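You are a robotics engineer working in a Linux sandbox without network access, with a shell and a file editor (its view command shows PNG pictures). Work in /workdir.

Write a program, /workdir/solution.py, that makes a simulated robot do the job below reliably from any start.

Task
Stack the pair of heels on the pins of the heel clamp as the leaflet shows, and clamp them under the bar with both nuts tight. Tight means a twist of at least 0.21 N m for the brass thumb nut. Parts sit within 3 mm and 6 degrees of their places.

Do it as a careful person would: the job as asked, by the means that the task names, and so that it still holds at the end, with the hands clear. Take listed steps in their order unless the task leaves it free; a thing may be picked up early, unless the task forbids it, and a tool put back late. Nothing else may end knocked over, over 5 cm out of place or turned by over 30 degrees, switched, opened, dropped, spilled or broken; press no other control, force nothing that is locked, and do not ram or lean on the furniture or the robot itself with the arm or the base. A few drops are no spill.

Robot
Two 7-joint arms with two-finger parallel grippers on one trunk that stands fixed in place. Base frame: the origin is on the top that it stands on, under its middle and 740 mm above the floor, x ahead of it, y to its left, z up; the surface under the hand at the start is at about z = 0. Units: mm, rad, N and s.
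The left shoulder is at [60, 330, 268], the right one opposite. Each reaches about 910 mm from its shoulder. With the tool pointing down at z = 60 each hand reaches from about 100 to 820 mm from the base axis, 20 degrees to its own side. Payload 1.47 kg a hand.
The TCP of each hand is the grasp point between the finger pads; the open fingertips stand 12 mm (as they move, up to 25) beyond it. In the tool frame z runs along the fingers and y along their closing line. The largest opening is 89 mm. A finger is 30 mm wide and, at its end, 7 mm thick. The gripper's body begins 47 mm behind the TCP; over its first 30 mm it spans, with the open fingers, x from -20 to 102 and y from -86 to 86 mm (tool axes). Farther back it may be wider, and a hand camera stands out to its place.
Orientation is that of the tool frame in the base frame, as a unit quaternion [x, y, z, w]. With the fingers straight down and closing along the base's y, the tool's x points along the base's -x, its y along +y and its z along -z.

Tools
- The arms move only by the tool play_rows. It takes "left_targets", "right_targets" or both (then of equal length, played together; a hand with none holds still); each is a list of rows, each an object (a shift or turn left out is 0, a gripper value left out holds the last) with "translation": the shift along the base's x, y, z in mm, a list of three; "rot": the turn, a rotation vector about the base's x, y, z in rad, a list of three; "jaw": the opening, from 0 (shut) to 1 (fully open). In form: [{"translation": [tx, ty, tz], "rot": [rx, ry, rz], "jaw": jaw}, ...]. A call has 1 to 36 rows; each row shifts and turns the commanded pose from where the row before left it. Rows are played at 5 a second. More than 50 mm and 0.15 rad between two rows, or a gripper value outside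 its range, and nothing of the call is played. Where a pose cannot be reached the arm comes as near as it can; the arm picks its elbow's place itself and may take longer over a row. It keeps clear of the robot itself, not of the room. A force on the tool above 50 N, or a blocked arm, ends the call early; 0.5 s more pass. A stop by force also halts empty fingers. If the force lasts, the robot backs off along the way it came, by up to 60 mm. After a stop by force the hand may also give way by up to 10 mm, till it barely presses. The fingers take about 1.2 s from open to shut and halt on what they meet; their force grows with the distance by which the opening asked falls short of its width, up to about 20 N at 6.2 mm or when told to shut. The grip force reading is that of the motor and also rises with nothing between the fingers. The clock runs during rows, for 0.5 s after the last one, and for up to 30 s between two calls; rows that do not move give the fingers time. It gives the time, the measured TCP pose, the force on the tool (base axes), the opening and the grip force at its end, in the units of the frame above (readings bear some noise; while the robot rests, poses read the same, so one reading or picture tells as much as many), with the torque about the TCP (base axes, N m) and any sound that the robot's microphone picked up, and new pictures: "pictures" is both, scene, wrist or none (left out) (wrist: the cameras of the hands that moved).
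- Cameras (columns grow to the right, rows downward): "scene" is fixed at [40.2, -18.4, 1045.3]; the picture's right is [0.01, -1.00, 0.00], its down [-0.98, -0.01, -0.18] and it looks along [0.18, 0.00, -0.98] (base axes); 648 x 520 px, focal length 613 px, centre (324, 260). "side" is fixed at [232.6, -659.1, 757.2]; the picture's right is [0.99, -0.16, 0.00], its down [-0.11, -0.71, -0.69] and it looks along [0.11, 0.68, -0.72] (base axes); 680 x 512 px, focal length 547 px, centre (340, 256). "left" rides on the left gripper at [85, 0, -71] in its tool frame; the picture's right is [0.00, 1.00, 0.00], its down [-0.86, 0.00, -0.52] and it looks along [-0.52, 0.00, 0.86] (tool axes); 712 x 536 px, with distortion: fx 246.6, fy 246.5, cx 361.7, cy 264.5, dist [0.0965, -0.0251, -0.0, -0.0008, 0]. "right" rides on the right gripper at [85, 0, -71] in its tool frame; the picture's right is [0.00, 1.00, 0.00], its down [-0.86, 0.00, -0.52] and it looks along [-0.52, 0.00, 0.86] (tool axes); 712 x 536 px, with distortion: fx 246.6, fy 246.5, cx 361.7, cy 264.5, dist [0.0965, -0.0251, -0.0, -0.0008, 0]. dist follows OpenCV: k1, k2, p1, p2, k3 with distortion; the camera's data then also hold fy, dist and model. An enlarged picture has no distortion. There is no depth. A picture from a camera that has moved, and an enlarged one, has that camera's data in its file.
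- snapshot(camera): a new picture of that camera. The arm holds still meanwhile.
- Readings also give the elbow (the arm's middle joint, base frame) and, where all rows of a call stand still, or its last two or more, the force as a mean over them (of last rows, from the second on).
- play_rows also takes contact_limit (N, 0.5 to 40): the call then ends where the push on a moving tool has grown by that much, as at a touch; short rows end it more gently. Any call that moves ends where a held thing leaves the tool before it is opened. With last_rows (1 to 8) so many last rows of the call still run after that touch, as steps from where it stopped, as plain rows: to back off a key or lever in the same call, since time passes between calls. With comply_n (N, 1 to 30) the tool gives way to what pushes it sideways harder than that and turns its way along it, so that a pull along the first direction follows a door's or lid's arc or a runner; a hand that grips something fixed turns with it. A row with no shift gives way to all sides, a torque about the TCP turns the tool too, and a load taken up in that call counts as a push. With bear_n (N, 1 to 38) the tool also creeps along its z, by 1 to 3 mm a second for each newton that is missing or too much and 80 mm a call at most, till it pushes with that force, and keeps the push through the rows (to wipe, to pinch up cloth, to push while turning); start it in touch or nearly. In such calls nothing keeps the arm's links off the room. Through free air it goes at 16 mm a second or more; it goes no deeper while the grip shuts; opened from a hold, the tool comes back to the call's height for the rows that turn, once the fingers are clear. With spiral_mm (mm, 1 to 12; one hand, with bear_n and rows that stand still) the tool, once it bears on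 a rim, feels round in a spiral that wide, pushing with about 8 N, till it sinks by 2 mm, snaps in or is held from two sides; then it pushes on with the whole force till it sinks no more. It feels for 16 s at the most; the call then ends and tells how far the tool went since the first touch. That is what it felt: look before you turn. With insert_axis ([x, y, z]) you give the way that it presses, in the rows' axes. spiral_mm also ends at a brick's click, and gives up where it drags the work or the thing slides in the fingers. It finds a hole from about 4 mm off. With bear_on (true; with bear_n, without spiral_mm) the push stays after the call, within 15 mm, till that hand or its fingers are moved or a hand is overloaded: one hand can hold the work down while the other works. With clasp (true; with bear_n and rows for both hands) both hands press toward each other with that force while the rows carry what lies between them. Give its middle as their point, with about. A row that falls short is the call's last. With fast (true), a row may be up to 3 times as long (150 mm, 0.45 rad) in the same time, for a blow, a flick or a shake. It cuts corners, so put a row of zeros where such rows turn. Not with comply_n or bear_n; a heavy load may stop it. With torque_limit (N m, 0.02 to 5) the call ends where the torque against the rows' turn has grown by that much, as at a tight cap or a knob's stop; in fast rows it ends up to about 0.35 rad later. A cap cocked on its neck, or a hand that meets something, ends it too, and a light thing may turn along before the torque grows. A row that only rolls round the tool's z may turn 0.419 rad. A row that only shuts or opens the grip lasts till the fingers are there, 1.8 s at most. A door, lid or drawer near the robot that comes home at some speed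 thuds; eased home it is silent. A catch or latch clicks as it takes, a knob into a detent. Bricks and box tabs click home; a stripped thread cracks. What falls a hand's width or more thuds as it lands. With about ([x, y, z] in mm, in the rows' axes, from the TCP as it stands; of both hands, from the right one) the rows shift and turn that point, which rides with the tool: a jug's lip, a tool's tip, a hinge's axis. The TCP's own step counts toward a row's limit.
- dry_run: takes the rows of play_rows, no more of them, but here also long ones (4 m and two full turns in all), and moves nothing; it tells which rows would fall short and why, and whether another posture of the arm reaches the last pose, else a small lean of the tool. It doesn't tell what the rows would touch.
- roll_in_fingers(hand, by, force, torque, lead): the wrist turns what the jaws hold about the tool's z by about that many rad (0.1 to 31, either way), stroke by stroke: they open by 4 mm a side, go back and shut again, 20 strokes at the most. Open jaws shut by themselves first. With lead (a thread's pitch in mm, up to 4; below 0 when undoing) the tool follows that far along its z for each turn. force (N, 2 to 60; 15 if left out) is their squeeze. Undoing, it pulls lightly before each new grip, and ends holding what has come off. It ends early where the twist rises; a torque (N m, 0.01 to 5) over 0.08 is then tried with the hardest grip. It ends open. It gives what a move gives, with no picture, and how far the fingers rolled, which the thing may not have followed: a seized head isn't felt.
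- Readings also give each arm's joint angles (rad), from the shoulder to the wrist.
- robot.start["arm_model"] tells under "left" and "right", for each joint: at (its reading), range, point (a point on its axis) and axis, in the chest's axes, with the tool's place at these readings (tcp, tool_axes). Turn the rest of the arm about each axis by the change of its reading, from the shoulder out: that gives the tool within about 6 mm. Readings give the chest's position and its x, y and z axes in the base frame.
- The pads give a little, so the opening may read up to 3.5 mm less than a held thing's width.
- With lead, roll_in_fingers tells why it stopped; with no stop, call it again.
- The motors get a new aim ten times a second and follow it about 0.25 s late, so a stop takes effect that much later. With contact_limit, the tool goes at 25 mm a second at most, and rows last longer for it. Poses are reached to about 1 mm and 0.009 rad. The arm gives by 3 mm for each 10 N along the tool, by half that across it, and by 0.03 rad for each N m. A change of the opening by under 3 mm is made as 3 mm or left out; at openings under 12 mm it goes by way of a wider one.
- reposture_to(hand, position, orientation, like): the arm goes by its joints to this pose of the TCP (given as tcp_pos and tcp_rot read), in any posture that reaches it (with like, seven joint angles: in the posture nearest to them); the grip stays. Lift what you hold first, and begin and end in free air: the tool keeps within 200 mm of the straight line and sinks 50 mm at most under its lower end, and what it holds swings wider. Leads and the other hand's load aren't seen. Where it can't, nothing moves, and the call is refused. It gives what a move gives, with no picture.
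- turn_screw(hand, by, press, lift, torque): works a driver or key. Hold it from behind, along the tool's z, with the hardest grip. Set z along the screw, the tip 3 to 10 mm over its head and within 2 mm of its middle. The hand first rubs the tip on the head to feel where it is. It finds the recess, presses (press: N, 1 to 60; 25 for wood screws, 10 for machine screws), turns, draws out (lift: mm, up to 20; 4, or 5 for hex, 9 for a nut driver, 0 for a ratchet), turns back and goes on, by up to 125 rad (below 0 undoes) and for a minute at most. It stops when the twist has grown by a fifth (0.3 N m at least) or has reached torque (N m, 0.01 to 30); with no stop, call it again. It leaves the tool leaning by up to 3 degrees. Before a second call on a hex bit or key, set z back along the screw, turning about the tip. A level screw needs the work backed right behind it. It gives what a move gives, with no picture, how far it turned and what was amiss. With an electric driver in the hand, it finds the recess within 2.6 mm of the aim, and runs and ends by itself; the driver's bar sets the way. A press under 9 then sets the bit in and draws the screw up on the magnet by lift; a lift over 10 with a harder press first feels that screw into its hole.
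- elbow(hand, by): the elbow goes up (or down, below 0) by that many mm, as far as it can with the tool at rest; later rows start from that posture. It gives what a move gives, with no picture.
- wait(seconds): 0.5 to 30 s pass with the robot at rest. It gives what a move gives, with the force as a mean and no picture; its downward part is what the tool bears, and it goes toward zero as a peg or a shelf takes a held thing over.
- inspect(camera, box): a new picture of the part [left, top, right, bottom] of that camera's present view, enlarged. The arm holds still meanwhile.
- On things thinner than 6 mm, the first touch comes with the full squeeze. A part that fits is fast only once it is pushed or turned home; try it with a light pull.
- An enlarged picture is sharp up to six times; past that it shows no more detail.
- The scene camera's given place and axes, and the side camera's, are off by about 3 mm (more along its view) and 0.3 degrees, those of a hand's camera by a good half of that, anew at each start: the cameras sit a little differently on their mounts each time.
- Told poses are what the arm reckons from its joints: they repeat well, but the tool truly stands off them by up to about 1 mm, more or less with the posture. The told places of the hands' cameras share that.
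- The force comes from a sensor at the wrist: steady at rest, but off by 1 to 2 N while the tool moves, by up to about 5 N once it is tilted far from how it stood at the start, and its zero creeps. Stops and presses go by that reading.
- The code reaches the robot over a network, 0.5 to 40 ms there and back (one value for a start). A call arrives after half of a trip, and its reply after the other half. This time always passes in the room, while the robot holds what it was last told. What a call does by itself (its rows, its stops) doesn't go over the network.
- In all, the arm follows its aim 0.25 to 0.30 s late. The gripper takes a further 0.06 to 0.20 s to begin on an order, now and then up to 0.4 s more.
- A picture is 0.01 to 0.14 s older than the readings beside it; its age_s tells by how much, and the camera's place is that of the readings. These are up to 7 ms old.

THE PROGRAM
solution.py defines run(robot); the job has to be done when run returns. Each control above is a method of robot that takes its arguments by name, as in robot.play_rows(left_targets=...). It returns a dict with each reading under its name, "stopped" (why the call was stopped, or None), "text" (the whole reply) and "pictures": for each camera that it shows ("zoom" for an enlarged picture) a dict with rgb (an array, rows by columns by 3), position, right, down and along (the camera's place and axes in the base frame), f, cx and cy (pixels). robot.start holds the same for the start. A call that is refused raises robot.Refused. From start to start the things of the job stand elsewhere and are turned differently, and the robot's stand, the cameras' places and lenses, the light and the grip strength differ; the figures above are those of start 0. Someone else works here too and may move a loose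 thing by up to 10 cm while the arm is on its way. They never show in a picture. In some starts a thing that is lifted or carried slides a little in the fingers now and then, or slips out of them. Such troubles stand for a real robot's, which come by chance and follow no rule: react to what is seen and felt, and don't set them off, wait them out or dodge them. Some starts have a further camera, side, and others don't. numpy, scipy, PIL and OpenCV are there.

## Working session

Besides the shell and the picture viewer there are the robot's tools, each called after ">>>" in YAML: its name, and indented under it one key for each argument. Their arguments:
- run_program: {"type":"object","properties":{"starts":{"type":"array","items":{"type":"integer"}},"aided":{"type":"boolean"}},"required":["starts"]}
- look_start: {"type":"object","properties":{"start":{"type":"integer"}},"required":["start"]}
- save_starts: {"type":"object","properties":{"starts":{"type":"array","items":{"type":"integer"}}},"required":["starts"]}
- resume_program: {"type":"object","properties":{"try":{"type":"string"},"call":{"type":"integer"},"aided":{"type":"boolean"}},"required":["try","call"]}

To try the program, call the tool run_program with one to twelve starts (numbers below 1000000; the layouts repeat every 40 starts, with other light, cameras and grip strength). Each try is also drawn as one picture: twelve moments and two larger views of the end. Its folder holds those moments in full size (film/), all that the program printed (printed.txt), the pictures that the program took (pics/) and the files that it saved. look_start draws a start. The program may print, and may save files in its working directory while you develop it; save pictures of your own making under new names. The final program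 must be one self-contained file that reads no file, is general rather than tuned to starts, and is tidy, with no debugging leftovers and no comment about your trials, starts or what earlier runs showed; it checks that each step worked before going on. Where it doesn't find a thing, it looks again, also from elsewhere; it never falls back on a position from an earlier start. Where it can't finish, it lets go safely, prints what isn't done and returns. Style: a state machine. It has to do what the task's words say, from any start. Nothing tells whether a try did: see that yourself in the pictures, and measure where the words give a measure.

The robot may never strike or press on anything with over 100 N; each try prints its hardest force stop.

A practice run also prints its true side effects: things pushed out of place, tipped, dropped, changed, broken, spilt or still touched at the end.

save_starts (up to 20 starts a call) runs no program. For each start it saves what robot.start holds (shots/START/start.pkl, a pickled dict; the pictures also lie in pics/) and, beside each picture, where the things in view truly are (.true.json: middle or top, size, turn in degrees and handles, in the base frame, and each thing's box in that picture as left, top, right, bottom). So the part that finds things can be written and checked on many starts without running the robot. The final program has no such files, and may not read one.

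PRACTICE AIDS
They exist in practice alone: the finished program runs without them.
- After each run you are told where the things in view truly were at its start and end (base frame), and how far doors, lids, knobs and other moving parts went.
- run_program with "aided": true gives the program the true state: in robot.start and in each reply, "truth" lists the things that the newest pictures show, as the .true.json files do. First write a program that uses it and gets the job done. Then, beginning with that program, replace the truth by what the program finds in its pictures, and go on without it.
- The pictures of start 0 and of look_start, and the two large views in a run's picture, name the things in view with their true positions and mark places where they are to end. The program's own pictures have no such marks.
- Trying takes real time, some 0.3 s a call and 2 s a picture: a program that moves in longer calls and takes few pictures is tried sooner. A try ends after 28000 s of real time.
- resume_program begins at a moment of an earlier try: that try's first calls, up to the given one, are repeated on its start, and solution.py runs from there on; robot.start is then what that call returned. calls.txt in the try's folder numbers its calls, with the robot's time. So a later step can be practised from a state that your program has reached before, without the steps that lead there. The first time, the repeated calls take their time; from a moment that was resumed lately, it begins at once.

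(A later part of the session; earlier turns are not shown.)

>>> run_program:
  starts: [243,252,258,260,261,264,266,267,268,269,270,272]

```text
start 243: the program ran to its end; ended at 1010 s after 587 calls; force stops 0; side effects: none; picture: runs/032_start243/film.png
truly, at the start (base frame, mm): heel clamp middle [277.0, -283.0, 32.0], turned 86.0 degrees; wide heel lift middle [206.0, -54.0, 12.0], turned 5.0 degrees; wide heel lift middle [430.0, 28.0, 9.0], turned -93.0 degrees; medium heel lift middle [377.0, -74.0, 12.0], turned -94.0 degrees; medium heel lift middle [323.0, 34.0, 12.0], turned 167.0 degrees; narrow heel lift middle [288.0, -75.0, 12.0], turned -86.0 degrees; narrow heel lift middle [198.0, 16.0, 12.0], turned -82.0 degrees; rubber heel tip middle [174.0, -312.0, 4.0], turned 25.0 degrees; rubber heel tip middle [376.0, -464.0, 12.0], turned -83.0 degrees; clamp bar middle [171.0, -608.0, 13.0], turned -157.0 degrees; brass thumb nut middle [346.0, -534.0, 17.0], turned 180.0 degrees; brass thumb nut middle [327.0, -583.0, 17.0], turned -64.0 degrees; clamp parts board middle [293.0, -530.0, 4.0], turned -90.0 degrees; lift board middle [288.0, -29.0, 4.0], turned -89.0 degrees; heel leaflet middle [543.0, -290.0, 133.0], turned -90.0 degrees; yellow cloth middle [356.0, -779.0, 16.0], its own corners [[312.0, -783.0, 19.0], [338.0, -894.0, 1.0], [311.0, -731.0, 11.0], [391.0, -708.0, 5.0]], 23% lying open
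truly, at the end (base frame, mm): heel clamp middle [278.0, -284.0, 32.0], turned 86.0 degrees; wide heel lift middle [271.0, -328.0, 18.0], turned 86.0 degrees; wide heel lift middle [277.0, -240.0, 18.0], turned 87.0 degrees; medium heel lift middle [278.0, -240.0, 26.0], turned 86.0 degrees; medium heel lift middle [273.0, -327.0, 26.0], turned 86.0 degrees; narrow heel lift middle [274.0, -328.0, 34.0], turned 86.0 degrees; narrow heel lift middle [280.0, -240.0, 34.0], turned 86.0 degrees; rubber heel tip middle [281.0, -240.0, 42.0], turned 86.0 degrees; rubber heel tip middle [275.0, -327.0, 42.0], turned 86.0 degrees; clamp bar middle [278.0, -284.0, 51.0], turned -94.0 degrees; brass thumb nut middle [285.0, -179.0, 65.0], turned -118.0 degrees; brass thumb nut middle [270.0, -388.0, 65.0], turned -59.0 degrees; heel leaflet middle [543.0, -290.0, 133.0], turned -90.0 degrees
prelude: overturned rubber tip [ 379.84 -214.67    8.39   75.96  180.  ]
prelude failed thumb nut Impasse('there is no place for the thumb nut')
prelude done
A nut is tight, with a twist of 0.34 N m.
A nut is tight, with a twist of 0.36 N m.
The heels are stacked and clamped.

start 252: the program ran to its end; ended at 1063 s after 626 calls; force stops 0; side effects: none; picture: runs/032_start252/film.png
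truly, at the start (base frame, mm): heel clamp middle [282.0, -297.0, 32.0], turned 130.0 degrees; wide heel lift middle [158.0, -69.0, 10.0], turned 134.0 degrees; wide heel lift middle [397.0, 17.0, 12.0], turned -162.0 degrees; medium heel lift middle [382.0, -87.0, 12.0], turned -98.0 degrees; medium heel lift middle [284.0, 37.0, 12.0], turned 119.0 degrees; narrow heel lift middle [292.0, -82.0, 12.0], turned -90.0 degrees; narrow heel lift middle [174.0, 40.0, 12.0], turned -139.0 degrees; rubber heel tip middle [91.0, -498.0, 4.0], turned -13.0 degrees; rubber heel tip middle [280.0, -495.0, 12.0], turned 97.0 degrees; clamp bar middle [289.0, -571.0, 13.0], turned -4.0 degrees; brass thumb nut middle [353.0, -475.0, 17.0], turned 167.0 degrees; brass thumb nut middle [399.0, -531.0, 17.0], turned -154.0 degrees; heel leaflet middle [543.0, -290.0, 133.0], turned -90.0 degrees; yellow cloth middle [356.0, -779.0, 16.0], its own corners [[312.0, -783.0, 19.0], [338.0, -894.0, 1.0], [311.0, -731.0, 11.0], [391.0, -708.0, 5.0]], 23% lying open; lift board middle [296.0, -37.0, 4.0], turned -93.0 degrees; clamp parts board middle [292.0, -526.0, 4.0], turned -94.0 degrees
truly, at the end (base frame, mm): heel clamp middle [282.0, -297.0, 32.0], turned 130.0 degrees; wide heel lift middle [251.0, -265.0, 18.0], turned 130.0 degrees; wide heel lift middle [308.0, -333.0, 18.0], turned 130.0 degrees; medium heel lift middle [252.0, -265.0, 26.0], turned 129.0 degrees; medium heel lift middle [309.0, -332.0, 26.0], turned 130.0 degrees; narrow heel lift middle [310.0, -331.0, 34.0], turned 130.0 degrees; narrow heel lift middle [254.0, -264.0, 34.0], turned 130.0 degrees; rubber heel tip middle [311.0, -331.0, 42.0], turned 130.0 degrees; rubber heel tip middle [254.0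, -263.0, 42.0], turned 129.0 degrees; clamp bar middle [283.0, -297.0, 51.0], turned 130.0 degrees; brass thumb nut middle [349.0, -378.0, 65.0], turned -102.0 degrees; brass thumb nut middle [215.0, -216.0, 65.0], turned 120.0 degrees; heel leaflet middle [543.0, -290.0, 133.0], turned -90.0 degrees
prelude: overturned rubber tip [ 360.11 -210.49    8.14 -161.57  180.  ]
prelude: overturned thumb nut [ 300.8  -169.63   17.3   -90.    180.  ]
prelude done
A nut is tight, with a twist of 0.36 N m.
A nut is tight, with a twist of 0.37 N m.
The heels are stacked and clamped.

start 258: the program ran to its end; ended at 1078 s after 680 calls; force stops 0; side effects: none; picture: runs/032_start258/film.png
truly, at the start (base frame, mm): heel clamp middle [194.0, 11.0, 32.0], turned 51.0 degrees; wide heel lift middle [169.0, 208.0, 12.0], turned 178.0 degrees; wide heel lift middle [383.0, 306.0, 12.0], turned -87.0 degrees; medium heel lift middle [381.0, 214.0, 12.0], turned -95.0 degrees; medium heel lift middle [293.0, 306.0, 12.0], turned -98.0 degrees; narrow heel lift middle [292.0, 214.0, 12.0], turned -87.0 degrees; narrow heel lift middle [200.0, 295.0, 12.0], turned 74.0 degrees; rubber heel tip middle [80.0, -164.0, 4.0], turned 12.0 degrees; rubber heel tip middle [266.0, -206.0, 12.0], turned -98.0 degrees; clamp bar middle [316.0, -302.0, 13.0], turned -175.0 degrees; brass thumb nut middle [336.0, -210.0, 17.0], turned -93.0 degrees; brass thumb nut middle [396.0, -213.0, 17.0], turned -93.0 degrees; heel leaflet middle [541.0, 43.0, 133.0], turned -88.0 degrees; lift board middle [293.0, 260.0, 4.0], turned -90.0 degrees; clamp parts board middle [286.0, -245.0, 4.0], turned -93.0 degrees; yellow cloth middle [356.0, -479.0, 16.0], its own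 corners [[312.0, -483.0, 19.0], [338.0, -594.0, 1.0], [311.0, -431.0, 11.0], [391.0, -408.0, 5.0]], 23% lying open
truly, at the end (base frame, mm): heel clamp middle [193.0, 12.0, 32.0], turned 51.0 degrees; wide heel lift middle [163.0, -20.0, 18.0], turned 51.0 degrees; wide heel lift middle [219.0, 48.0, 18.0], turned 51.0 degrees; medium heel lift middle [164.0, -21.0, 26.0], turned 51.0 degrees; medium heel lift middle [220.0, 47.0, 26.0], turned 51.0 degrees; narrow heel lift middle [164.0, -22.0, 34.0], turned 51.0 degrees; narrow heel lift middle [221.0, 46.0, 34.0], turned 51.0 degrees; rubber heel tip middle [221.0, 45.0, 42.0], turned 50.0 degrees; rubber heel tip middle [166.0, -23.0, 42.0], turned 51.0 degrees; clamp bar middle [193.0, 12.0, 51.0], turned -129.0 degrees; brass thumb nut middle [127.0, -70.0, 65.0], turned 167.0 degrees; brass thumb nut middle [260.0, 93.0, 65.0], turned -124.0 degrees
prelude: overturned rubber tip [ 320.02  -36.54    8.78 -165.96  180.  ]
prelude: overturned thumb nut [360.14  45.77  17.79 180.   180.  ]
prelude done
Setback: the bar does not lie as it seemed to.
A nut is tight, with a twist of 0.34 N m.
A nut is tight, with a twist of 0.34 N m.
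The heels are stacked and clamped.

start 260: the program ran to its end; ended at 1093 s after 640 calls; force stops 0; side effects: none; picture: runs/032_start260/film.png
truly, at the start (base frame, mm): heel clamp middle [276.0, 78.0, 32.0], turned 148.0 degrees; wide heel lift middle [202.0, 237.0, 4.0], turned 50.0 degrees; wide heel lift middle [383.0, 406.0, 12.0], turned -87.0 degrees; medium heel lift middle [394.0, 321.0, 12.0], turned 127.0 degrees; medium heel lift middle [246.0, 360.0, 12.0], turned 8.0 degrees; narrow heel lift middle [312.0, 302.0, 12.0], turned -178.0 degrees; narrow heel lift middle [181.0, 442.0, 12.0], turned -131.0 degrees; rubber heel tip middle [97.0, -93.0, 4.0], turned -43.0 degrees; rubber heel tip middle [307.0, -101.0, 12.0], turned -176.0 degrees; clamp bar middle [172.0, -194.0, 13.0], turned -15.0 degrees; brass thumb nut middle [324.0, -193.0, 17.0], turned -101.0 degrees; brass thumb nut middle [391.0, -181.0, 17.0], turned 90.0 degrees; heel leaflet middle [543.0, 110.0, 133.0], turned -90.0 degrees; lift board middle [293.0, 360.0, 4.0], turned -90.0 degrees; clamp parts board middle [293.0, -130.0, 4.0], turned -90.0 degrees
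truly, at the end (base frame, mm): heel clamp middle [277.0, 77.0, 32.0], turned 148.0 degrees; wide heel lift middle [312.0, 52.0, 18.0], turned 148.0 degrees; wide heel lift middle [238.0, 98.0, 18.0], turned 147.0 degrees; medium heel lift middle [239.0, 99.0, 26.0], turned 148.0 degrees; medium heel lift middle [312.0, 52.0, 26.0], turned 149.0 degrees; narrow heel lift middle [313.0, 53.0, 34.0], turned 148.0 degrees; narrow heel lift middle [239.0, 100.0, 34.0], turned 148.0 degrees; rubber heel tip middle [239.0, 101.0, 42.0], turned 148.0 degrees; rubber heel tip middle [314.0, 54.0, 42.0], turned 148.0 degrees; clamp bar middle [277.0, 76.0, 51.0], turned -32.0 degrees; brass thumb nut middle [188.0, 133.0, 65.0], turned -144.0 degrees; brass thumb nut middle [366.0, 22.0, 65.0], turned -146.0 degrees
prelude: overturned rubber tip [ 302.11  -91.18   16.19 -104.04  180.  ]
prelude: overturned thumb nut [ 321.58  169.2    19.27 -111.8   180.  ]
prelude done
Setback: the left arm was stopped on its way (stopped (left hand): the held thing left the tool; the commanded pose is now the measured one).
Setback: the left arm was stopped on its way (stopped (left hand): the held thing left the tool; the commanded pose is now the measured one).
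Setback: the rubber tip does not lie as it seemed to.
A nut is tight, with a twist of 0.34 N m.
A nut is tight, with a twist of 0.34 N m.
The heels are stacked and clamped.

start 261: the program ran to its end; ended at 1089 s after 698 calls; force stops 0; side effects: none; picture: runs/032_start261/film.png
truly, at the start (base frame, mm): heel clamp middle [195.0, 3.0, 32.0], turned 43.0 degrees; wide heel lift middle [155.0, 189.0, 9.0], turned 150.0 degrees; wide heel lift middle [401.0, 316.0, 12.0], turned -71.0 degrees; medium heel lift middle [381.0, 214.0, 12.0], turned -95.0 degrees; medium heel lift middle [285.0, 292.0, 12.0], turned 77.0 degrees; narrow heel lift middle [292.0, 214.0, 12.0], turned -87.0 degrees; narrow heel lift middle [206.0, 341.0, 12.0], turned 110.0 degrees; rubber heel tip middle [171.0, -207.0, 12.0], turned -138.0 degrees; rubber heel tip middle [263.0, -179.0, 12.0], turned 32.0 degrees; clamp bar middle [288.0, -275.0, 13.0], turned -2.0 degrees; brass thumb nut middle [325.0, -236.0, 17.0], turned -8.0 degrees; brass thumb nut middle [407.0, -171.0, 17.0], turned -94.0 degrees; heel leaflet middle [543.0, 10.0, 133.0], turned -90.0 degrees; lift board middle [293.0, 260.0, 4.0], turned -90.0 degrees; clamp parts board middle [289.0, -230.0, 4.0], turned -92.0 degrees
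truly, at the end (base frame, mm): heel clamp middle [195.0, 3.0, 32.0], turned 43.0 degrees; wide heel lift middle [161.0, -24.0, 18.0], turned 43.0 degrees; wide heel lift middle [225.0, 35.0, 18.0], turned 43.0 degrees; medium heel lift middle [161.0, -25.0, 26.0], turned 43.0 degrees; medium heel lift middle [225.0, 34.0, 26.0], turned 44.0 degrees; narrow heel lift middle [162.0, -26.0, 34.0], turned 43.0 degrees; narrow heel lift middle [226.0, 34.0, 34.0], turned 43.0 degrees; rubber heel tip middle [162.0, -28.0, 42.0], turned 43.0 degrees; rubber heel tip middle [227.0, 33.0, 42.0], turned 43.0 degrees; clamp bar middle [195.0, 3.0, 51.0], turned 44.0 degrees; brass thumb nut middle [118.0, -69.0, 65.0], turned -107.0 degrees; brass thumb nut middle [271.0, 75.0, 65.0], turned 43.0 degrees
prelude: overturned rubber tip [319.8  -49.77   8.17 135.   180.  ]
prelude: overturned thumb nut [379.86  10.47  17.42 180.   180.  ]
prelude done
Setback: the rubber tip does not lie as it seemed to.
Setback: the thumb nut has shifted in the fingers.
A nut is tight, with a twist of 0.33 N m.
A nut is tight, with a twist of 0.33 N m.
The heels are stacked and clamped.

start 264: the program ran to its end; ended at 526 s after 349 calls; force stops 0; side effects: none; picture: runs/032_start264/film.png
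truly, at the start (base frame, mm): heel clamp middle [296.0, 58.0, 32.0], turned 173.0 degrees; wide heel lift middle [171.0, 188.0, 12.0], turned 35.0 degrees; wide heel lift middle [376.0, 328.0, 12.0], turned 52.0 degrees; medium heel lift middle [364.0, 220.0, 12.0], turned -92.0 degrees; medium heel lift middle [261.0, 295.0, 12.0], turned 97.0 degrees; narrow heel lift middle [292.0, 200.0, 12.0], turned -98.0 degrees; narrow heel lift middle [170.0, 303.0, 12.0], turned -9.0 degrees; rubber heel tip middle [147.0, -99.0, 4.0], turned -143.0 degrees; rubber heel tip middle [262.0, -207.0, 12.0], turned -162.0 degrees; clamp bar middle [382.0, -300.0, 13.0], turned 15.0 degrees; brass thumb nut middle [188.0, -255.0, 17.0], turned -111.0 degrees; brass thumb nut middle [401.0, -191.0, 17.0], turned -90.0 degrees; heel leaflet middle [543.0, 10.0, 133.0], turned -90.0 degrees; lift board middle [274.0, 261.0, 4.0], turned -87.0 degrees; clamp parts board middle [293.0, -228.0, 4.0], turned -90.0 degrees
truly, at the end (base frame, mm): heel clamp middle [296.0, 58.0, 32.0], turned 173.0 degrees; wide heel lift middle [339.0, 50.0, 18.0], turned 173.0 degrees; wide heel lift middle [252.0, 60.0, 18.0], turned 174.0 degrees; medium heel lift middle [339.0, 51.0, 26.0], turned 173.0 degrees; medium heel lift middle [252.0, 61.0, 26.0], turned 173.0 degrees; narrow heel lift middle [339.0, 53.0, 34.0], turned 173.0 degrees; narrow heel lift middle [252.0, 63.0, 34.0], turned 173.0 degrees; rubber heel tip middle [252.0, 64.0, 42.0], turned 173.0 degrees; rubber heel tip middle [342.0, -72.0, 4.0], turned 53.0 degrees; clamp bar middle [382.0, -300.0, 13.0], turned 15.0 degrees; brass thumb nut middle [188.0, -255.0, 17.0], turned -111.0 degrees; brass thumb nut middle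 [242.0, -169.0, 17.0], turned 166.0 degrees
prelude: overturned rubber tip [340.79 -70.73  12.1    0.   180.  ]
prelude: overturned thumb nut [ 240.34 -169.81   25.04 -116.57  180.  ]
prelude done
Setback: no hand can take up a rubber tip as it seems to lie.
Setback: the rubber tip does not lie as it seemed to.
Setback: no hand can take up a rubber tip as it seems to lie.
Setback: the rubber tip does not lie as it seemed to.
Setback: no hand can take up a rubber tip as it seems to lie.
Setback: the rubber tip does not lie as it seemed to.
Setback: no hand can take up a rubber tip as it seems to lie.
Setback: the rubber tip does not lie as it seemed to.
Setback: no hand can take up a rubber tip as it seems to lie.
Setback: the rubber tip does not lie as it seemed to.
Setback: no hand can take up a rubber tip as it seems to lie.
Not done: 1 x rubber tip, 1 x bar, 2 x thumb nut.

start 266: the program ran to its end; ended at 1090 s after 681 calls; force stops 0; side effects: none; picture: runs/032_start266/film.png
truly, at the start (base frame, mm): heel clamp middle [246.0, 23.0, 32.0], turned 13.0 degrees; wide heel lift middle [190.0, 167.0, 12.0], turned 147.0 degrees; wide heel lift middle [391.0, 280.0, 12.0], turned -179.0 degrees; medium heel lift middle [372.0, 194.0, 12.0], turned -100.0 degrees; medium heel lift middle [292.0, 293.0, 12.0], turned -103.0 degrees; narrow heel lift middle [284.0, 215.0, 12.0], turned 139.0 degrees; narrow heel lift middle [179.0, 275.0, 12.0], turned -80.0 degrees; rubber heel tip middle [179.0, -117.0, 4.0], turned 83.0 degrees; rubber heel tip middle [261.0, -208.0, 12.0], turned 178.0 degrees; clamp bar middle [299.0, -296.0, 13.0], turned 5.0 degrees; brass thumb nut middle [340.0, -211.0, 17.0], turned -85.0 degrees;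 brass thumb nut middle [407.0, -178.0, 17.0], turned 92.0 degrees; heel leaflet middle [543.0, 10.0, 133.0], turned -90.0 degrees; lift board middle [288.0, 248.0, 4.0], turned -95.0 degrees; clamp parts board middle [295.0, -251.0, 4.0], turned -85.0 degrees
truly, at the end (base frame, mm): heel clamp middle [245.0, 24.0, 32.0], turned 13.0 degrees; wide heel lift middle [201.0, 18.0, 18.0], turned 13.0 degrees; wide heel lift middle [288.0, 38.0, 18.0], turned 13.0 degrees; medium heel lift middle [202.0, 16.0, 26.0], turned 13.0 degrees; medium heel lift middle [288.0, 37.0, 26.0], turned 13.0 degrees; narrow heel lift middle [202.0, 15.0, 34.0], turned 13.0 degrees; narrow heel lift middle [288.0, 36.0, 34.0], turned 14.0 degrees; rubber heel tip middle [202.0, 14.0, 42.0], turned 13.0 degrees; rubber heel tip middle [288.0, 34.0, 42.0], turned 13.0 degrees; clamp bar middle [245.0, 25.0, 51.0], turned 13.0 degrees; brass thumb nut middle [348.0, 48.0, 65.0], turned 148.0 degrees; brass thumb nut middle [143.0, 1.0, 65.0], turned -133.0 degrees
prelude: overturned rubber tip [301.61 -88.74   7.9   45.   180.  ]
prelude: overturned thumb nut [379.64 -50.75  17.38 -18.43 180.  ]
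prelude done
Setback: the thumb nut has shifted in the fingers.
A nut is tight, with a twist of 0.38 N m.
A nut is tight, with a twist of 0.40 N m.
The heels are stacked and clamped.

start 267: the program ran to its end; ended at 1080 s after 637 calls; force stops 0; side effects: none; picture: runs/032_start267/film.png
truly, at the start (base frame, mm): heel clamp middle [237.0, -288.0, 32.0], turned -72.0 degrees; wide heel lift middle [162.0, -93.0, 11.0], turned -97.0 degrees; wide heel lift middle [382.0, 6.0, 12.0], turned -87.0 degrees; medium heel lift middle [381.0, -86.0, 12.0], turned -95.0 degrees; medium heel lift middle [252.0, -2.0, 12.0], turned -85.0 degrees; narrow heel lift middle [292.0, -86.0, 12.0], turned -87.0 degrees; narrow heel lift middle [175.0, 34.0, 12.0], turned 125.0 degrees; rubber heel tip middle [74.0, -473.0, 4.0], turned -85.0 degrees; rubber heel tip middle [272.0, -488.0, 12.0], turned -97.0 degrees; clamp bar middle [162.0, -570.0, 13.0], turned 160.0 degrees; brass thumb nut middle [337.0, -509.0, 17.0], turned 84.0 degrees; brass thumb nut middle [348.0, -459.0, 17.0], turned 102.0 degrees; lift board middle [293.0, -40.0, 4.0], turned -90.0 degrees; heel leaflet middle [543.0, -290.0, 133.0], turned -90.0 degrees; yellow cloth middle [357.0, -779.0, 16.0], its own corners [[312.0, -783.0, 19.0], [338.0, -894.0, 1.0], [311.0, -731.0, 11.0], [391.0, -708.0, 5.0]], 23% lying open; clamp parts board middle [293.0, -526.0, 4.0], turned -92.0 degrees
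truly, at the end (base frame, mm): heel clamp middle [236.0, -288.0, 32.0], turned -72.0 degrees; wide heel lift middle [226.0, -246.0, 18.0], turned -72.0 degrees; wide heel lift middle [253.0, -329.0, 18.0], turned -72.0 degrees; medium heel lift middle [225.0, -246.0, 26.0], turned -72.0 degrees; medium heel lift middle [252.0, -330.0, 26.0], turned -72.0 degrees; narrow heel lift middle [250.0, -330.0, 34.0], turned -72.0 degrees; narrow heel lift middle [224.0, -246.0, 34.0], turned -72.0 degrees; rubber heel tip middle [250.0, -331.0, 42.0], turned -72.0 degrees; rubber heel tip middle [222.0, -247.0, 42.0], turned -72.0 degrees; clamp bar middle [236.0, -289.0, 51.0], turned 108.0 degrees; brass thumb nut middle [268.0, -388.0, 65.0], turned 84.0 degrees; brass thumb nut middle [204.0, -188.0, 65.0], turned -90.0 degrees; heel leaflet middle [543.0, -290.0, 133.0], turned -90.0 degrees
prelude: overturned rubber tip [ 340.35 -204.76    8.5    90.    180.  ]
prelude failed thumb nut Impasse('there is no place for the thumb nut')
prelude done
Setback: the left arm was stopped on its way (stopped (left hand): the held thing left the tool; the commanded pose is now the measured one).
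Setback: the rubber tip does not lie as it seemed to.
Setback: the bar does not lie as it seemed to.
A nut is tight, with a twist of 0.39 N m.
A nut is tight, with a twist of 0.34 N m.
The heels are stacked and clamped.

start 268: the program ran to its end; ended at 1376 s after 883 calls; force stops 0; side effects: none; picture: runs/032_start268/film.png
truly, at the start (base frame, mm): heel clamp middle [290.0, -204.0, 32.0], turned 12.0 degrees; wide heel lift middle [259.0, -69.0, 4.0], turned 38.0 degrees; wide heel lift middle [394.0, 140.0, 12.0], turned -167.0 degrees; medium heel lift middle [381.0, 14.0, 12.0], turned -95.0 degrees; medium heel lift middle [293.0, 106.0, 12.0], turned -98.0 degrees; narrow heel lift middle [292.0, 14.0, 12.0], turned -87.0 degrees; narrow heel lift middle [204.0, 106.0, 12.0], turned -83.0 degrees; rubber heel tip middle [210.0, -342.0, 9.0], turned -28.0 degrees; rubber heel tip middle [283.0, -363.0, 12.0], turned 1.0 degrees; clamp bar middle [293.0, -475.0, 13.0], turned 0.0 degrees; brass thumb nut middle [301.0, -431.0, 17.0], turned 115.0 degrees; brass thumb nut middle [401.0, -393.0, 17.0], turned -90.0 degrees; yellow cloth middle [356.0, -679.0, 16.0], its own corners [[312.0, -683.0, 19.0], [338.0, -794.0, 1.0], [311.0, -631.0, 11.0], [391.0, -608.0, 5.0]], 23% lying open; heel leaflet middle [543.0, -189.0, 133.0], turned -92.0 degrees; lift board middle [293.0, 60.0, 4.0], turned -90.0 degrees; clamp parts board middle [293.0, -430.0, 4.0], turned -90.0 degrees
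truly, at the end (base frame, mm): heel clamp middle [290.0, -204.0, 32.0], turned 12.0 degrees; wide heel lift middle [247.0, -210.0, 18.0], turned 13.0 degrees; wide heel lift middle [332.0, -190.0, 18.0], turned 12.0 degrees; medium heel lift middle [247.0, -211.0, 26.0], turned 12.0 degrees; medium heel lift middle [333.0, -192.0, 26.0], turned 13.0 degrees; narrow heel lift middle [247.0, -213.0, 34.0], turned 12.0 degrees; narrow heel lift middle [332.0, -193.0, 34.0], turned 12.0 degrees; rubber heel tip middle [247.0, -213.0, 42.0], turned 12.0 degrees; rubber heel tip middle [333.0, -194.0, 42.0], turned 12.0 degrees; clamp bar middle [290.0, -203.0, 51.0], turned -168.0 degrees; brass thumb nut middle [187.0, -226.0, 65.0], turned 47.0 degrees; brass thumb nut middle [392.0, -181.0, 65.0], turned 154.0 degrees
prelude: overturned rubber tip [360.13 -85.84   8.31 176.42 180.  ]
prelude: overturned thumb nut [ 299.61 -304.99   17.34  116.57  180.  ]
prelude done
Setback: the fingers did not get hold of the medium lift.
Setback: the medium lift is not where it was.
Setback: the medium lift is not where it was.
Setback: the narrow lift is not where it was.
Setback: the narrow lift is not where it was.
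Setback: the right arm was stopped on its way (stopped (right hand): the held thing left the tool; the commanded pose is now the measured one).
Setback: the rubber tip is not where it was.
Setback: reposture_to was refused: it found no way there; nothing moved.
Setback: the right hand did not get where it should (stopped in row 4 (right hand): the held thing left the tool; the commanded pose is now the measured one).
A nut is tight, with a twist of 0.33 N m.
Setback: the thumb nut did not go down to its seat.
A nut is tight, with a twist of 0.35 N m.
The heels are stacked and clamped.

start 269: the program ran to its end; ended at 1050 s after 612 calls; force stops 0; side effects: none; picture: runs/032_start269/film.png
truly, at the start (base frame, mm): heel clamp middle [293.0, -251.0, 32.0], turned 165.0 degrees; wide heel lift middle [206.0, -86.0, 12.0], turned -83.0 degrees; wide heel lift middle [432.0, 39.0, 10.0], turned 162.0 degrees; medium heel lift middle [381.0, -86.0, 12.0], turned -95.0 degrees; medium heel lift middle [314.0, 20.0, 12.0], turned 62.0 degrees; narrow heel lift middle [292.0, -86.0, 12.0], turned -87.0 degrees; narrow heel lift middle [207.0, 45.0, 12.0], turned 83.0 degrees; rubber heel tip middle [166.0, -447.0, 10.0], turned 178.0 degrees; rubber heel tip middle [268.0, -511.0, 12.0], turned 53.0 degrees; clamp bar middle [262.0, -610.0, 12.0], turned -14.0 degrees; brass thumb nut middle [349.0, -458.0, 17.0], turned 163.0 degrees; brass thumb nut middle [410.0, -498.0, 17.0], turned 163.0 degrees; lift board middle [293.0, -40.0, 4.0], turned -90.0 degrees; clamp parts board middle [290.0, -530.0, 4.0], turned -90.0 degrees; heel leaflet middle [543.0, -290.0, 133.0], turned -90.0 degrees; yellow cloth middle [356.0, -779.0,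 16.0], its own corners [[312.0, -783.0, 19.0], [338.0, -894.0, 1.0], [311.0, -731.0, 11.0], [391.0, -708.0, 5.0]], 23% lying open
truly, at the end (base frame, mm): heel clamp middle [293.0, -251.0, 32.0], turned 165.0 degrees; wide heel lift middle [250.0, -244.0, 18.0], turned 165.0 degrees; wide heel lift middle [335.0, -266.0, 18.0], turned 165.0 degrees; medium heel lift middle [336.0, -265.0, 26.0], turned 165.0 degrees; medium heel lift middle [250.0, -242.0, 26.0], turned 165.0 degrees; narrow heel lift middle [251.0, -241.0, 34.0], turned 165.0 degrees; narrow heel lift middle [336.0, -263.0, 34.0], turned 165.0 degrees; rubber heel tip middle [251.0, -240.0, 42.0], turned 165.0 degrees; rubber heel tip middle [336.0, -263.0, 42.0], turned 165.0 degrees; clamp bar middle [294.0, -251.0, 51.0], turned 165.0 degrees; brass thumb nut middle [192.0, -224.0, 65.0], turned -10.0 degrees; brass thumb nut middle [395.0, -278.0, 65.0], turned -84.0 degrees; heel leaflet middle [543.0, -290.0, 133.0], turned -90.0 degrees
prelude failed rubber tip Impasse('there is no place for the rubber tip')
prelude: overturned thumb nut [380.23 -10.27  25.42 135.   180.  ]
prelude done
A nut is tight, with a twist of 0.35 N m.
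A nut is tight, with a twist of 0.34 N m.
The heels are stacked and clamped.

start 270: the program ran to its end; ended at 1033 s after 621 calls; force stops 0; side effects: none; picture: runs/032_start270/film.png
truly, at the start (base frame, mm): heel clamp middle [216.0, 1.0, 32.0], turned -89.0 degrees; wide heel lift middle [170.0, 210.0, 11.0], turned 12.0 degrees; wide heel lift middle [412.0, 296.0, 12.0], turned 171.0 degrees; medium heel lift middle [394.0, 216.0, 12.0], turned 0.0 degrees; medium heel lift middle [287.0, 262.0, 12.0], turned 5.0 degrees; narrow heel lift middle [300.0, 196.0, 12.0], turned -84.0 degrees; narrow heel lift middle [180.0, 299.0, 12.0], turned 176.0 degrees; rubber heel tip middle [93.0, -196.0, 4.0], turned 111.0 degrees; rubber heel tip middle [282.0, -226.0, 12.0], turned -109.0 degrees; clamp bar middle [294.0, -284.0, 13.0], turned -2.0 degrees; brass thumb nut middle [344.0, -242.0, 17.0], turned -23.0 degrees; brass thumb nut middle [365.0, -182.0, 17.0], turned -24.0 degrees; heel leaflet middle [543.0, 10.0, 133.0], turned -90.0 degrees; clamp parts board middle [296.0, -239.0, 4.0], turned -92.0 degrees; lift board middle [299.0, 241.0, 4.0], turned -87.0 degrees
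truly, at the end (base frame, mm): heel clamp middle [216.0, 2.0, 32.0], turned -90.0 degrees; wide heel lift middle [220.0, -43.0, 18.0], turned -90.0 degrees; wide heel lift middle [220.0, 45.0, 18.0], turned -90.0 degrees; medium heel lift middle [218.0, 45.0, 26.0], turned -90.0 degrees; medium heel lift middle [219.0, -43.0, 26.0], turned -90.0 degrees; narrow heel lift middle [217.0, 46.0, 34.0], turned -89.0 degrees; narrow heel lift middle [217.0, -42.0, 34.0], turned -90.0 degrees; rubber heel tip middle [216.0, -42.0, 42.0], turned -90.0 degrees; rubber heel tip middle [216.0, 46.0, 42.0], turned -89.0 degrees; clamp bar middle [217.0, 1.0, 51.0], turned 90.0 degrees; brass thumb nut middle [217.0, -103.0, 65.0], turned -115.0 degrees; brass thumb nut middle [216.0, 107.0, 65.0], turned 61.0 degrees
prelude: overturned rubber tip [340.24  -4.81   8.3    4.76 180.  ]
prelude: overturned thumb nut [319.95 -85.03  17.51 104.04 180.  ]
prelude done
Setback: there is no clear way for the left arm.
A nut is tight, with a twist of 0.39 N m.
Setback: the thumb nut has shifted in the fingers.
A nut is tight, with a twist of 0.37 N m.
The heels are stacked and clamped.

start 272: the program ran to its end; ended at 1098 s after 638 calls; force stops 0; side effects: none; picture: runs/032_start272/film.png
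truly, at the start (base frame, mm): heel clamp middle [285.0, -215.0, 32.0], turned 177.0 degrees; wide heel lift middle [155.0, 27.0, 10.0], turned 160.0 degrees; wide heel lift middle [383.0, 123.0, 12.0], turned -88.0 degrees; medium heel lift middle [380.0, 30.0, 12.0], turned -96.0 degrees; medium heel lift middle [294.0, 124.0, 12.0], turned -99.0 degrees; narrow heel lift middle [291.0, 33.0, 12.0], turned -88.0 degrees; narrow heel lift middle [183.0, 131.0, 12.0], turned -56.0 degrees; rubber heel tip middle [163.0, -417.0, 12.0], turned -111.0 degrees; rubber heel tip middle [271.0, -393.0, 12.0], turned -95.0 degrees; clamp bar middle [429.0, -472.0, 13.0], turned 9.0 degrees; brass thumb nut middle [362.0, -407.0, 17.0], turned -75.0 degrees; brass thumb nut middle [209.0, -504.0, 17.0], turned 165.0 degrees; clamp parts board middle [293.0, -430.0, 4.0], turned -90.0 degrees; yellow cloth middle [356.0, -679.0, 16.0], its own corners [[312.0, -683.0, 19.0], [338.0, -794.0, 1.0], [311.0, -631.0, 11.0], [391.0, -608.0, 5.0]], 23% lying open; heel leaflet middle [543.0, -190.0, 133.0], turned -90.0 degrees; lift board middle [293.0, 78.0, 4.0], turned -91.0 degrees
truly, at the end (base frame, mm): heel clamp middle [285.0, -215.0, 32.0], turned 176.0 degrees; wide heel lift middle [328.0, -221.0, 18.0], turned 176.0 degrees; wide heel lift middle [241.0, -215.0, 18.0], turned 177.0 degrees; medium heel lift middle [241.0, -214.0, 26.0], turned 176.0 degrees; medium heel lift middle [329.0, -220.0, 26.0], turned 176.0 degrees; narrow heel lift middle [241.0, -213.0, 34.0], turned 176.0 degrees; narrow heel lift middle [329.0, -219.0, 34.0], turned 176.0 degrees; rubber heel tip middle [241.0, -212.0, 42.0], turned 176.0 degrees; rubber heel tip middle [329.0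, -217.0, 42.0], turned 177.0 degrees; clamp bar middle [286.0, -215.0, 51.0], turned 177.0 degrees; brass thumb nut middle [180.0, -208.0, 65.0], turned 147.0 degrees; brass thumb nut middle [389.0, -221.0, 65.0], turned -148.0 degrees
prelude: overturned rubber tip [299.98 -89.55   7.82  75.96 180.  ]
prelude: overturned thumb nut [ 379.87 -109.78   17.36  108.43  180.  ]
prelude done
Setback: the thumb nut does not lie as it seemed to.
A nut is tight, with a twist of 0.38 N m.
Setback: the right arm was stopped on its way (stopped (right hand): the held thing left the tool; the commanded pose is now the measured one).
A nut is tight, with a twist of 0.35 N m.
The heels are stacked and clamped.
```

```bash
cd /workdir; grep -n "PRELUDE\|OVERTURNED" runs/032_start264/log.txt; grep -n "==\|fit rubber\|Setback" runs/032_start264/log.txt | awk -F: '$1>0' | tail -90 | cut -c1-200
```

```text
87:OVERTURNED rubber tip [340.79 -70.73  12.1    0.   180.  ]
125:OVERTURNED thumb nut [ 240.34 -169.81   25.04 -116.57  180.  ]
126:PRELUDE DONE
284:== choose c206 t362.7 cpu114 medium lift 
285:== choose c206 t362.7 cpu114 medium lift 
286:== examine c206 t362.7 cpu117 narrow lift right grip3.0 cost5.2
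296:== grasp c215 t380.2 cpu118 narrow lift 
302:== carry c220 t388.8 cpu118 narrow lift 
305:== align c222 t394.3 cpu119 narrow lift 
311:== insert c227 t396.1 cpu120 narrow lift 
316:== check c231 t403.0 cpu120 narrow lift 
318:== choose c232 t403.0 cpu121 narrow lift 
319:== choose c232 t403.0 cpu121 narrow lift 
320:== examine c232 t403.0 cpu122 narrow lift right grip0.0 cost0.5
326:== grasp c237 t409.0 cpu122 narrow lift 
332:== carry c242 t417.5 cpu122 narrow lift 
334:== align c243 t419.9 cpu122 narrow lift 
340:== insert c248 t421.7 cpu123 narrow lift 
345:== check c252 t428.8 cpu123 narrow lift 
347:== choose c253 t428.8 cpu124 narrow lift 
348:== choose c253 t428.8 cpu124 narrow lift 
349:== examine c253 t428.8 cpu125 rubber tip right grip0.7 cost1.4
352:   fit rubber tip v[96] [ 147.6   -99.2     0.5  -143.33    0.26] sup0.93 seen1.00 moved[ 0.32 -0.5  -0.26] 0.3
354:   fit rubber tip v[97] [ 147.47  -99.05    0.31 -143.3     0.42] sup0.94 seen1.00 moved[-0.14  0.15 -0.19] 0.2
355:== grasp c258 t434.8 cpu125 rubber tip 
361:== carry c263 t443.6 cpu125 rubber tip 
363:== align c264 t445.4 cpu126 rubber tip 
367:   fit rubber tip v[98] [251.82  64.45  95.46 173.34   0.83] sup0.88 seen0.84 moved[-0.21 -0.21 -0.3 ] 0.9
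373:   fit rubber tip v[100] [252.15  64.36  48.33 173.3    0.34] sup0.81 seen0.82 moved[-0.02 -0.09  0.09] 0.1
375:== insert c269 t447.2 cpu126 rubber tip 
382:   fit rubber tip v[102] [253.07  64.46  46.03 173.35   0.12] sup0.81 seen0.82 moved[ 0.01 -0.01  0.01] 0.1
389:   fit rubber tip v[103] [252.57  65.59  46.6  173.34   0.15] sup0.82 seen0.82 moved[-0.    0.03 -0.03] 0.0
396:   fit rubber tip v[104] [251.56  65.02  46.35 173.33   0.3 ] sup0.82 seen0.82 moved[-0.01 -0.07  0.06] 0.4
403:   fit rubber tip v[105] [252.54  63.48  46.67 173.32   0.32] sup0.84 seen0.84 moved[ 0.01  0.07 -0.08] 0.1
410:   fit rubber tip v[106] [252.53  65.43  46.83 172.76   0.16] sup0.83 seen0.82 moved[-0.01 -0.07  0.08] 0.2
415:== check c293 t473.4 cpu127 rubber tip 
416:   fit rubber tip v[107] [251.89  64.22  38.6  172.85   0.42] sup0.82 seen0.70 moved[ 0.07  0.36 -0.04] 0.5
417:== choose c294 t473.4 cpu128 rubber tip 
418:== choose c294 t473.4 cpu128 rubber tip 
419:!! Setback no hand can take up a rubber tip as it seems to lie
420:== recover c294 t473.4 cpu130 rubber tip 
421:== search c294 t473.4 cpu130 rubber tip 
423:   fit rubber tip v[109] [ 341.38  -70.27    1.41 -127.45    0.54] sup0.94 seen1.00 moved[-0.09  0.25 -0.49] 1.2
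424:== choose c297 t479.7 cpu131 rubber tip 
425:== examine c297 t479.7 cpu133 rubber tip right grip0.0 cost0.8
428:   fit rubber tip v[110] [ 341.6   -71.32    8.53 -174.07  179.76] sup0.96 seen1.00 moved[-1.81 -1.   -7.  ] 0.6
429:!! Setback the rubber tip does not lie as it seemed to
430:== recover c300 t484.6 cpu133 rubber tip 
431:== choose c300 t484.6 cpu133 rubber tip 
432:!! Setback no hand can take up a rubber tip as it seems to lie
433:== recover c300 t484.6 cpu135 rubber tip 
434:== search c300 t484.6 cpu135 rubber tip 
436:   fit rubber tip v[112] [ 341.66  -70.41    1.38 -127.64    0.62] sup0.94 seen1.00 moved[ 0.03  0.2  -0.51] 1.6
437:== choose c303 t488.7 cpu136 rubber tip 
438:== examine c303 t488.7 cpu137 rubber tip right grip0.0 cost0.8
441:   fit rubber tip v[113] [341.81 -71.32   8.59 172.17 179.77] sup0.96 seen1.00 moved[-1.88 -0.85 -6.97] 0.6
442:!! Setback the rubber tip does not lie as it seemed to
443:== recover c306 t493.3 cpu137 rubber tip 
444:== choose c306 t493.3 cpu137 rubber tip 
445:!! Setback no hand can take up a rubber tip as it seems to lie
446:== recover c306 t493.3 cpu139 rubber tip 
447:== search c306 t493.3 cpu139 rubber tip 
449:   fit rubber tip v[115] [ 341.33  -71.      1.28 -127.7     0.56] sup0.94 seen1.00 moved[-0.04  0.09 -0.81] 1.6
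450:== choose c309 t497.6 cpu140 rubber tip 
451:== examine c309 t497.6 cpu142 rubber tip right grip0.0 cost0.8
454:   fit rubber tip v[116] [341.54 -71.3    8.58 164.35 179.68] sup0.96 seen1.00 moved[-1.85 -0.27 -6.96] 0.5
455:!! Setback the rubber tip does not lie as it seemed to
456:== recover c312 t502.3 cpu142 rubber tip 
457:== choose c312 t502.3 cpu142 rubber tip 
458:!! Setback no hand can take up a rubber tip as it seems to lie
459:== recover c312 t502.3 cpu144 rubber tip 
460:== search c312 t502.3 cpu144 rubber tip 
462:   fit rubber tip v[118] [ 341.7   -70.46    1.54 -127.76    0.45] sup0.94 seen1.00 moved[ 0.13  0.19 -0.26] 1.3
463:== choose c315 t506.4 cpu145 rubber tip 
464:== examine c315 t506.4 cpu146 rubber tip right grip0.0 cost0.8
467:   fit rubber tip v[119] [341.74 -71.11   8.34 175.31 179.82] sup0.96 seen1.00 moved[-1.87 -0.58 -7.14] 0.5
468:!! Setback the rubber tip does not lie as it seemed to
469:== recover c318 t510.9 cpu146 rubber tip 
470:== choose c318 t510.9 cpu146 rubber tip 
471:!! Setback no hand can take up a rubber tip as it seems to lie
472:== recover c318 t510.9 cpu149 rubber tip 
473:== search c318 t510.9 cpu149 rubber tip 
475:   fit rubber tip v[121] [ 340.84  -71.25    0.6  -127.57    0.44] sup0.94 seen1.00 moved[-0.53 -0.24 -1.35] 1.3
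476:== choose c321 t515.6 cpu150 rubber tip 
477:== examine c321 t515.6 cpu151 rubber tip right grip0.0 cost0.8
480:   fit rubber tip v[122] [ 341.85  -71.24    8.75 -144.01  179.78] sup0.96 seen1.00 moved[-1.26  0.02 -6.73] 0.4
481:!! Setback the rubber tip does not lie as it seemed to
482:== recover c324 t520.1 cpu151 rubber tip 
483:== choose c324 t520.1 cpu151 rubber tip 
484:!! Setback no hand can take up a rubber tip as it seems to lie
485:== give_up c324 t520.1 cpu153 rubber tip 
486:== recover c324 t520.1 cpu153 rubber tip 
487:== finish c324 t520.1 cpu153 rubber tip 
```

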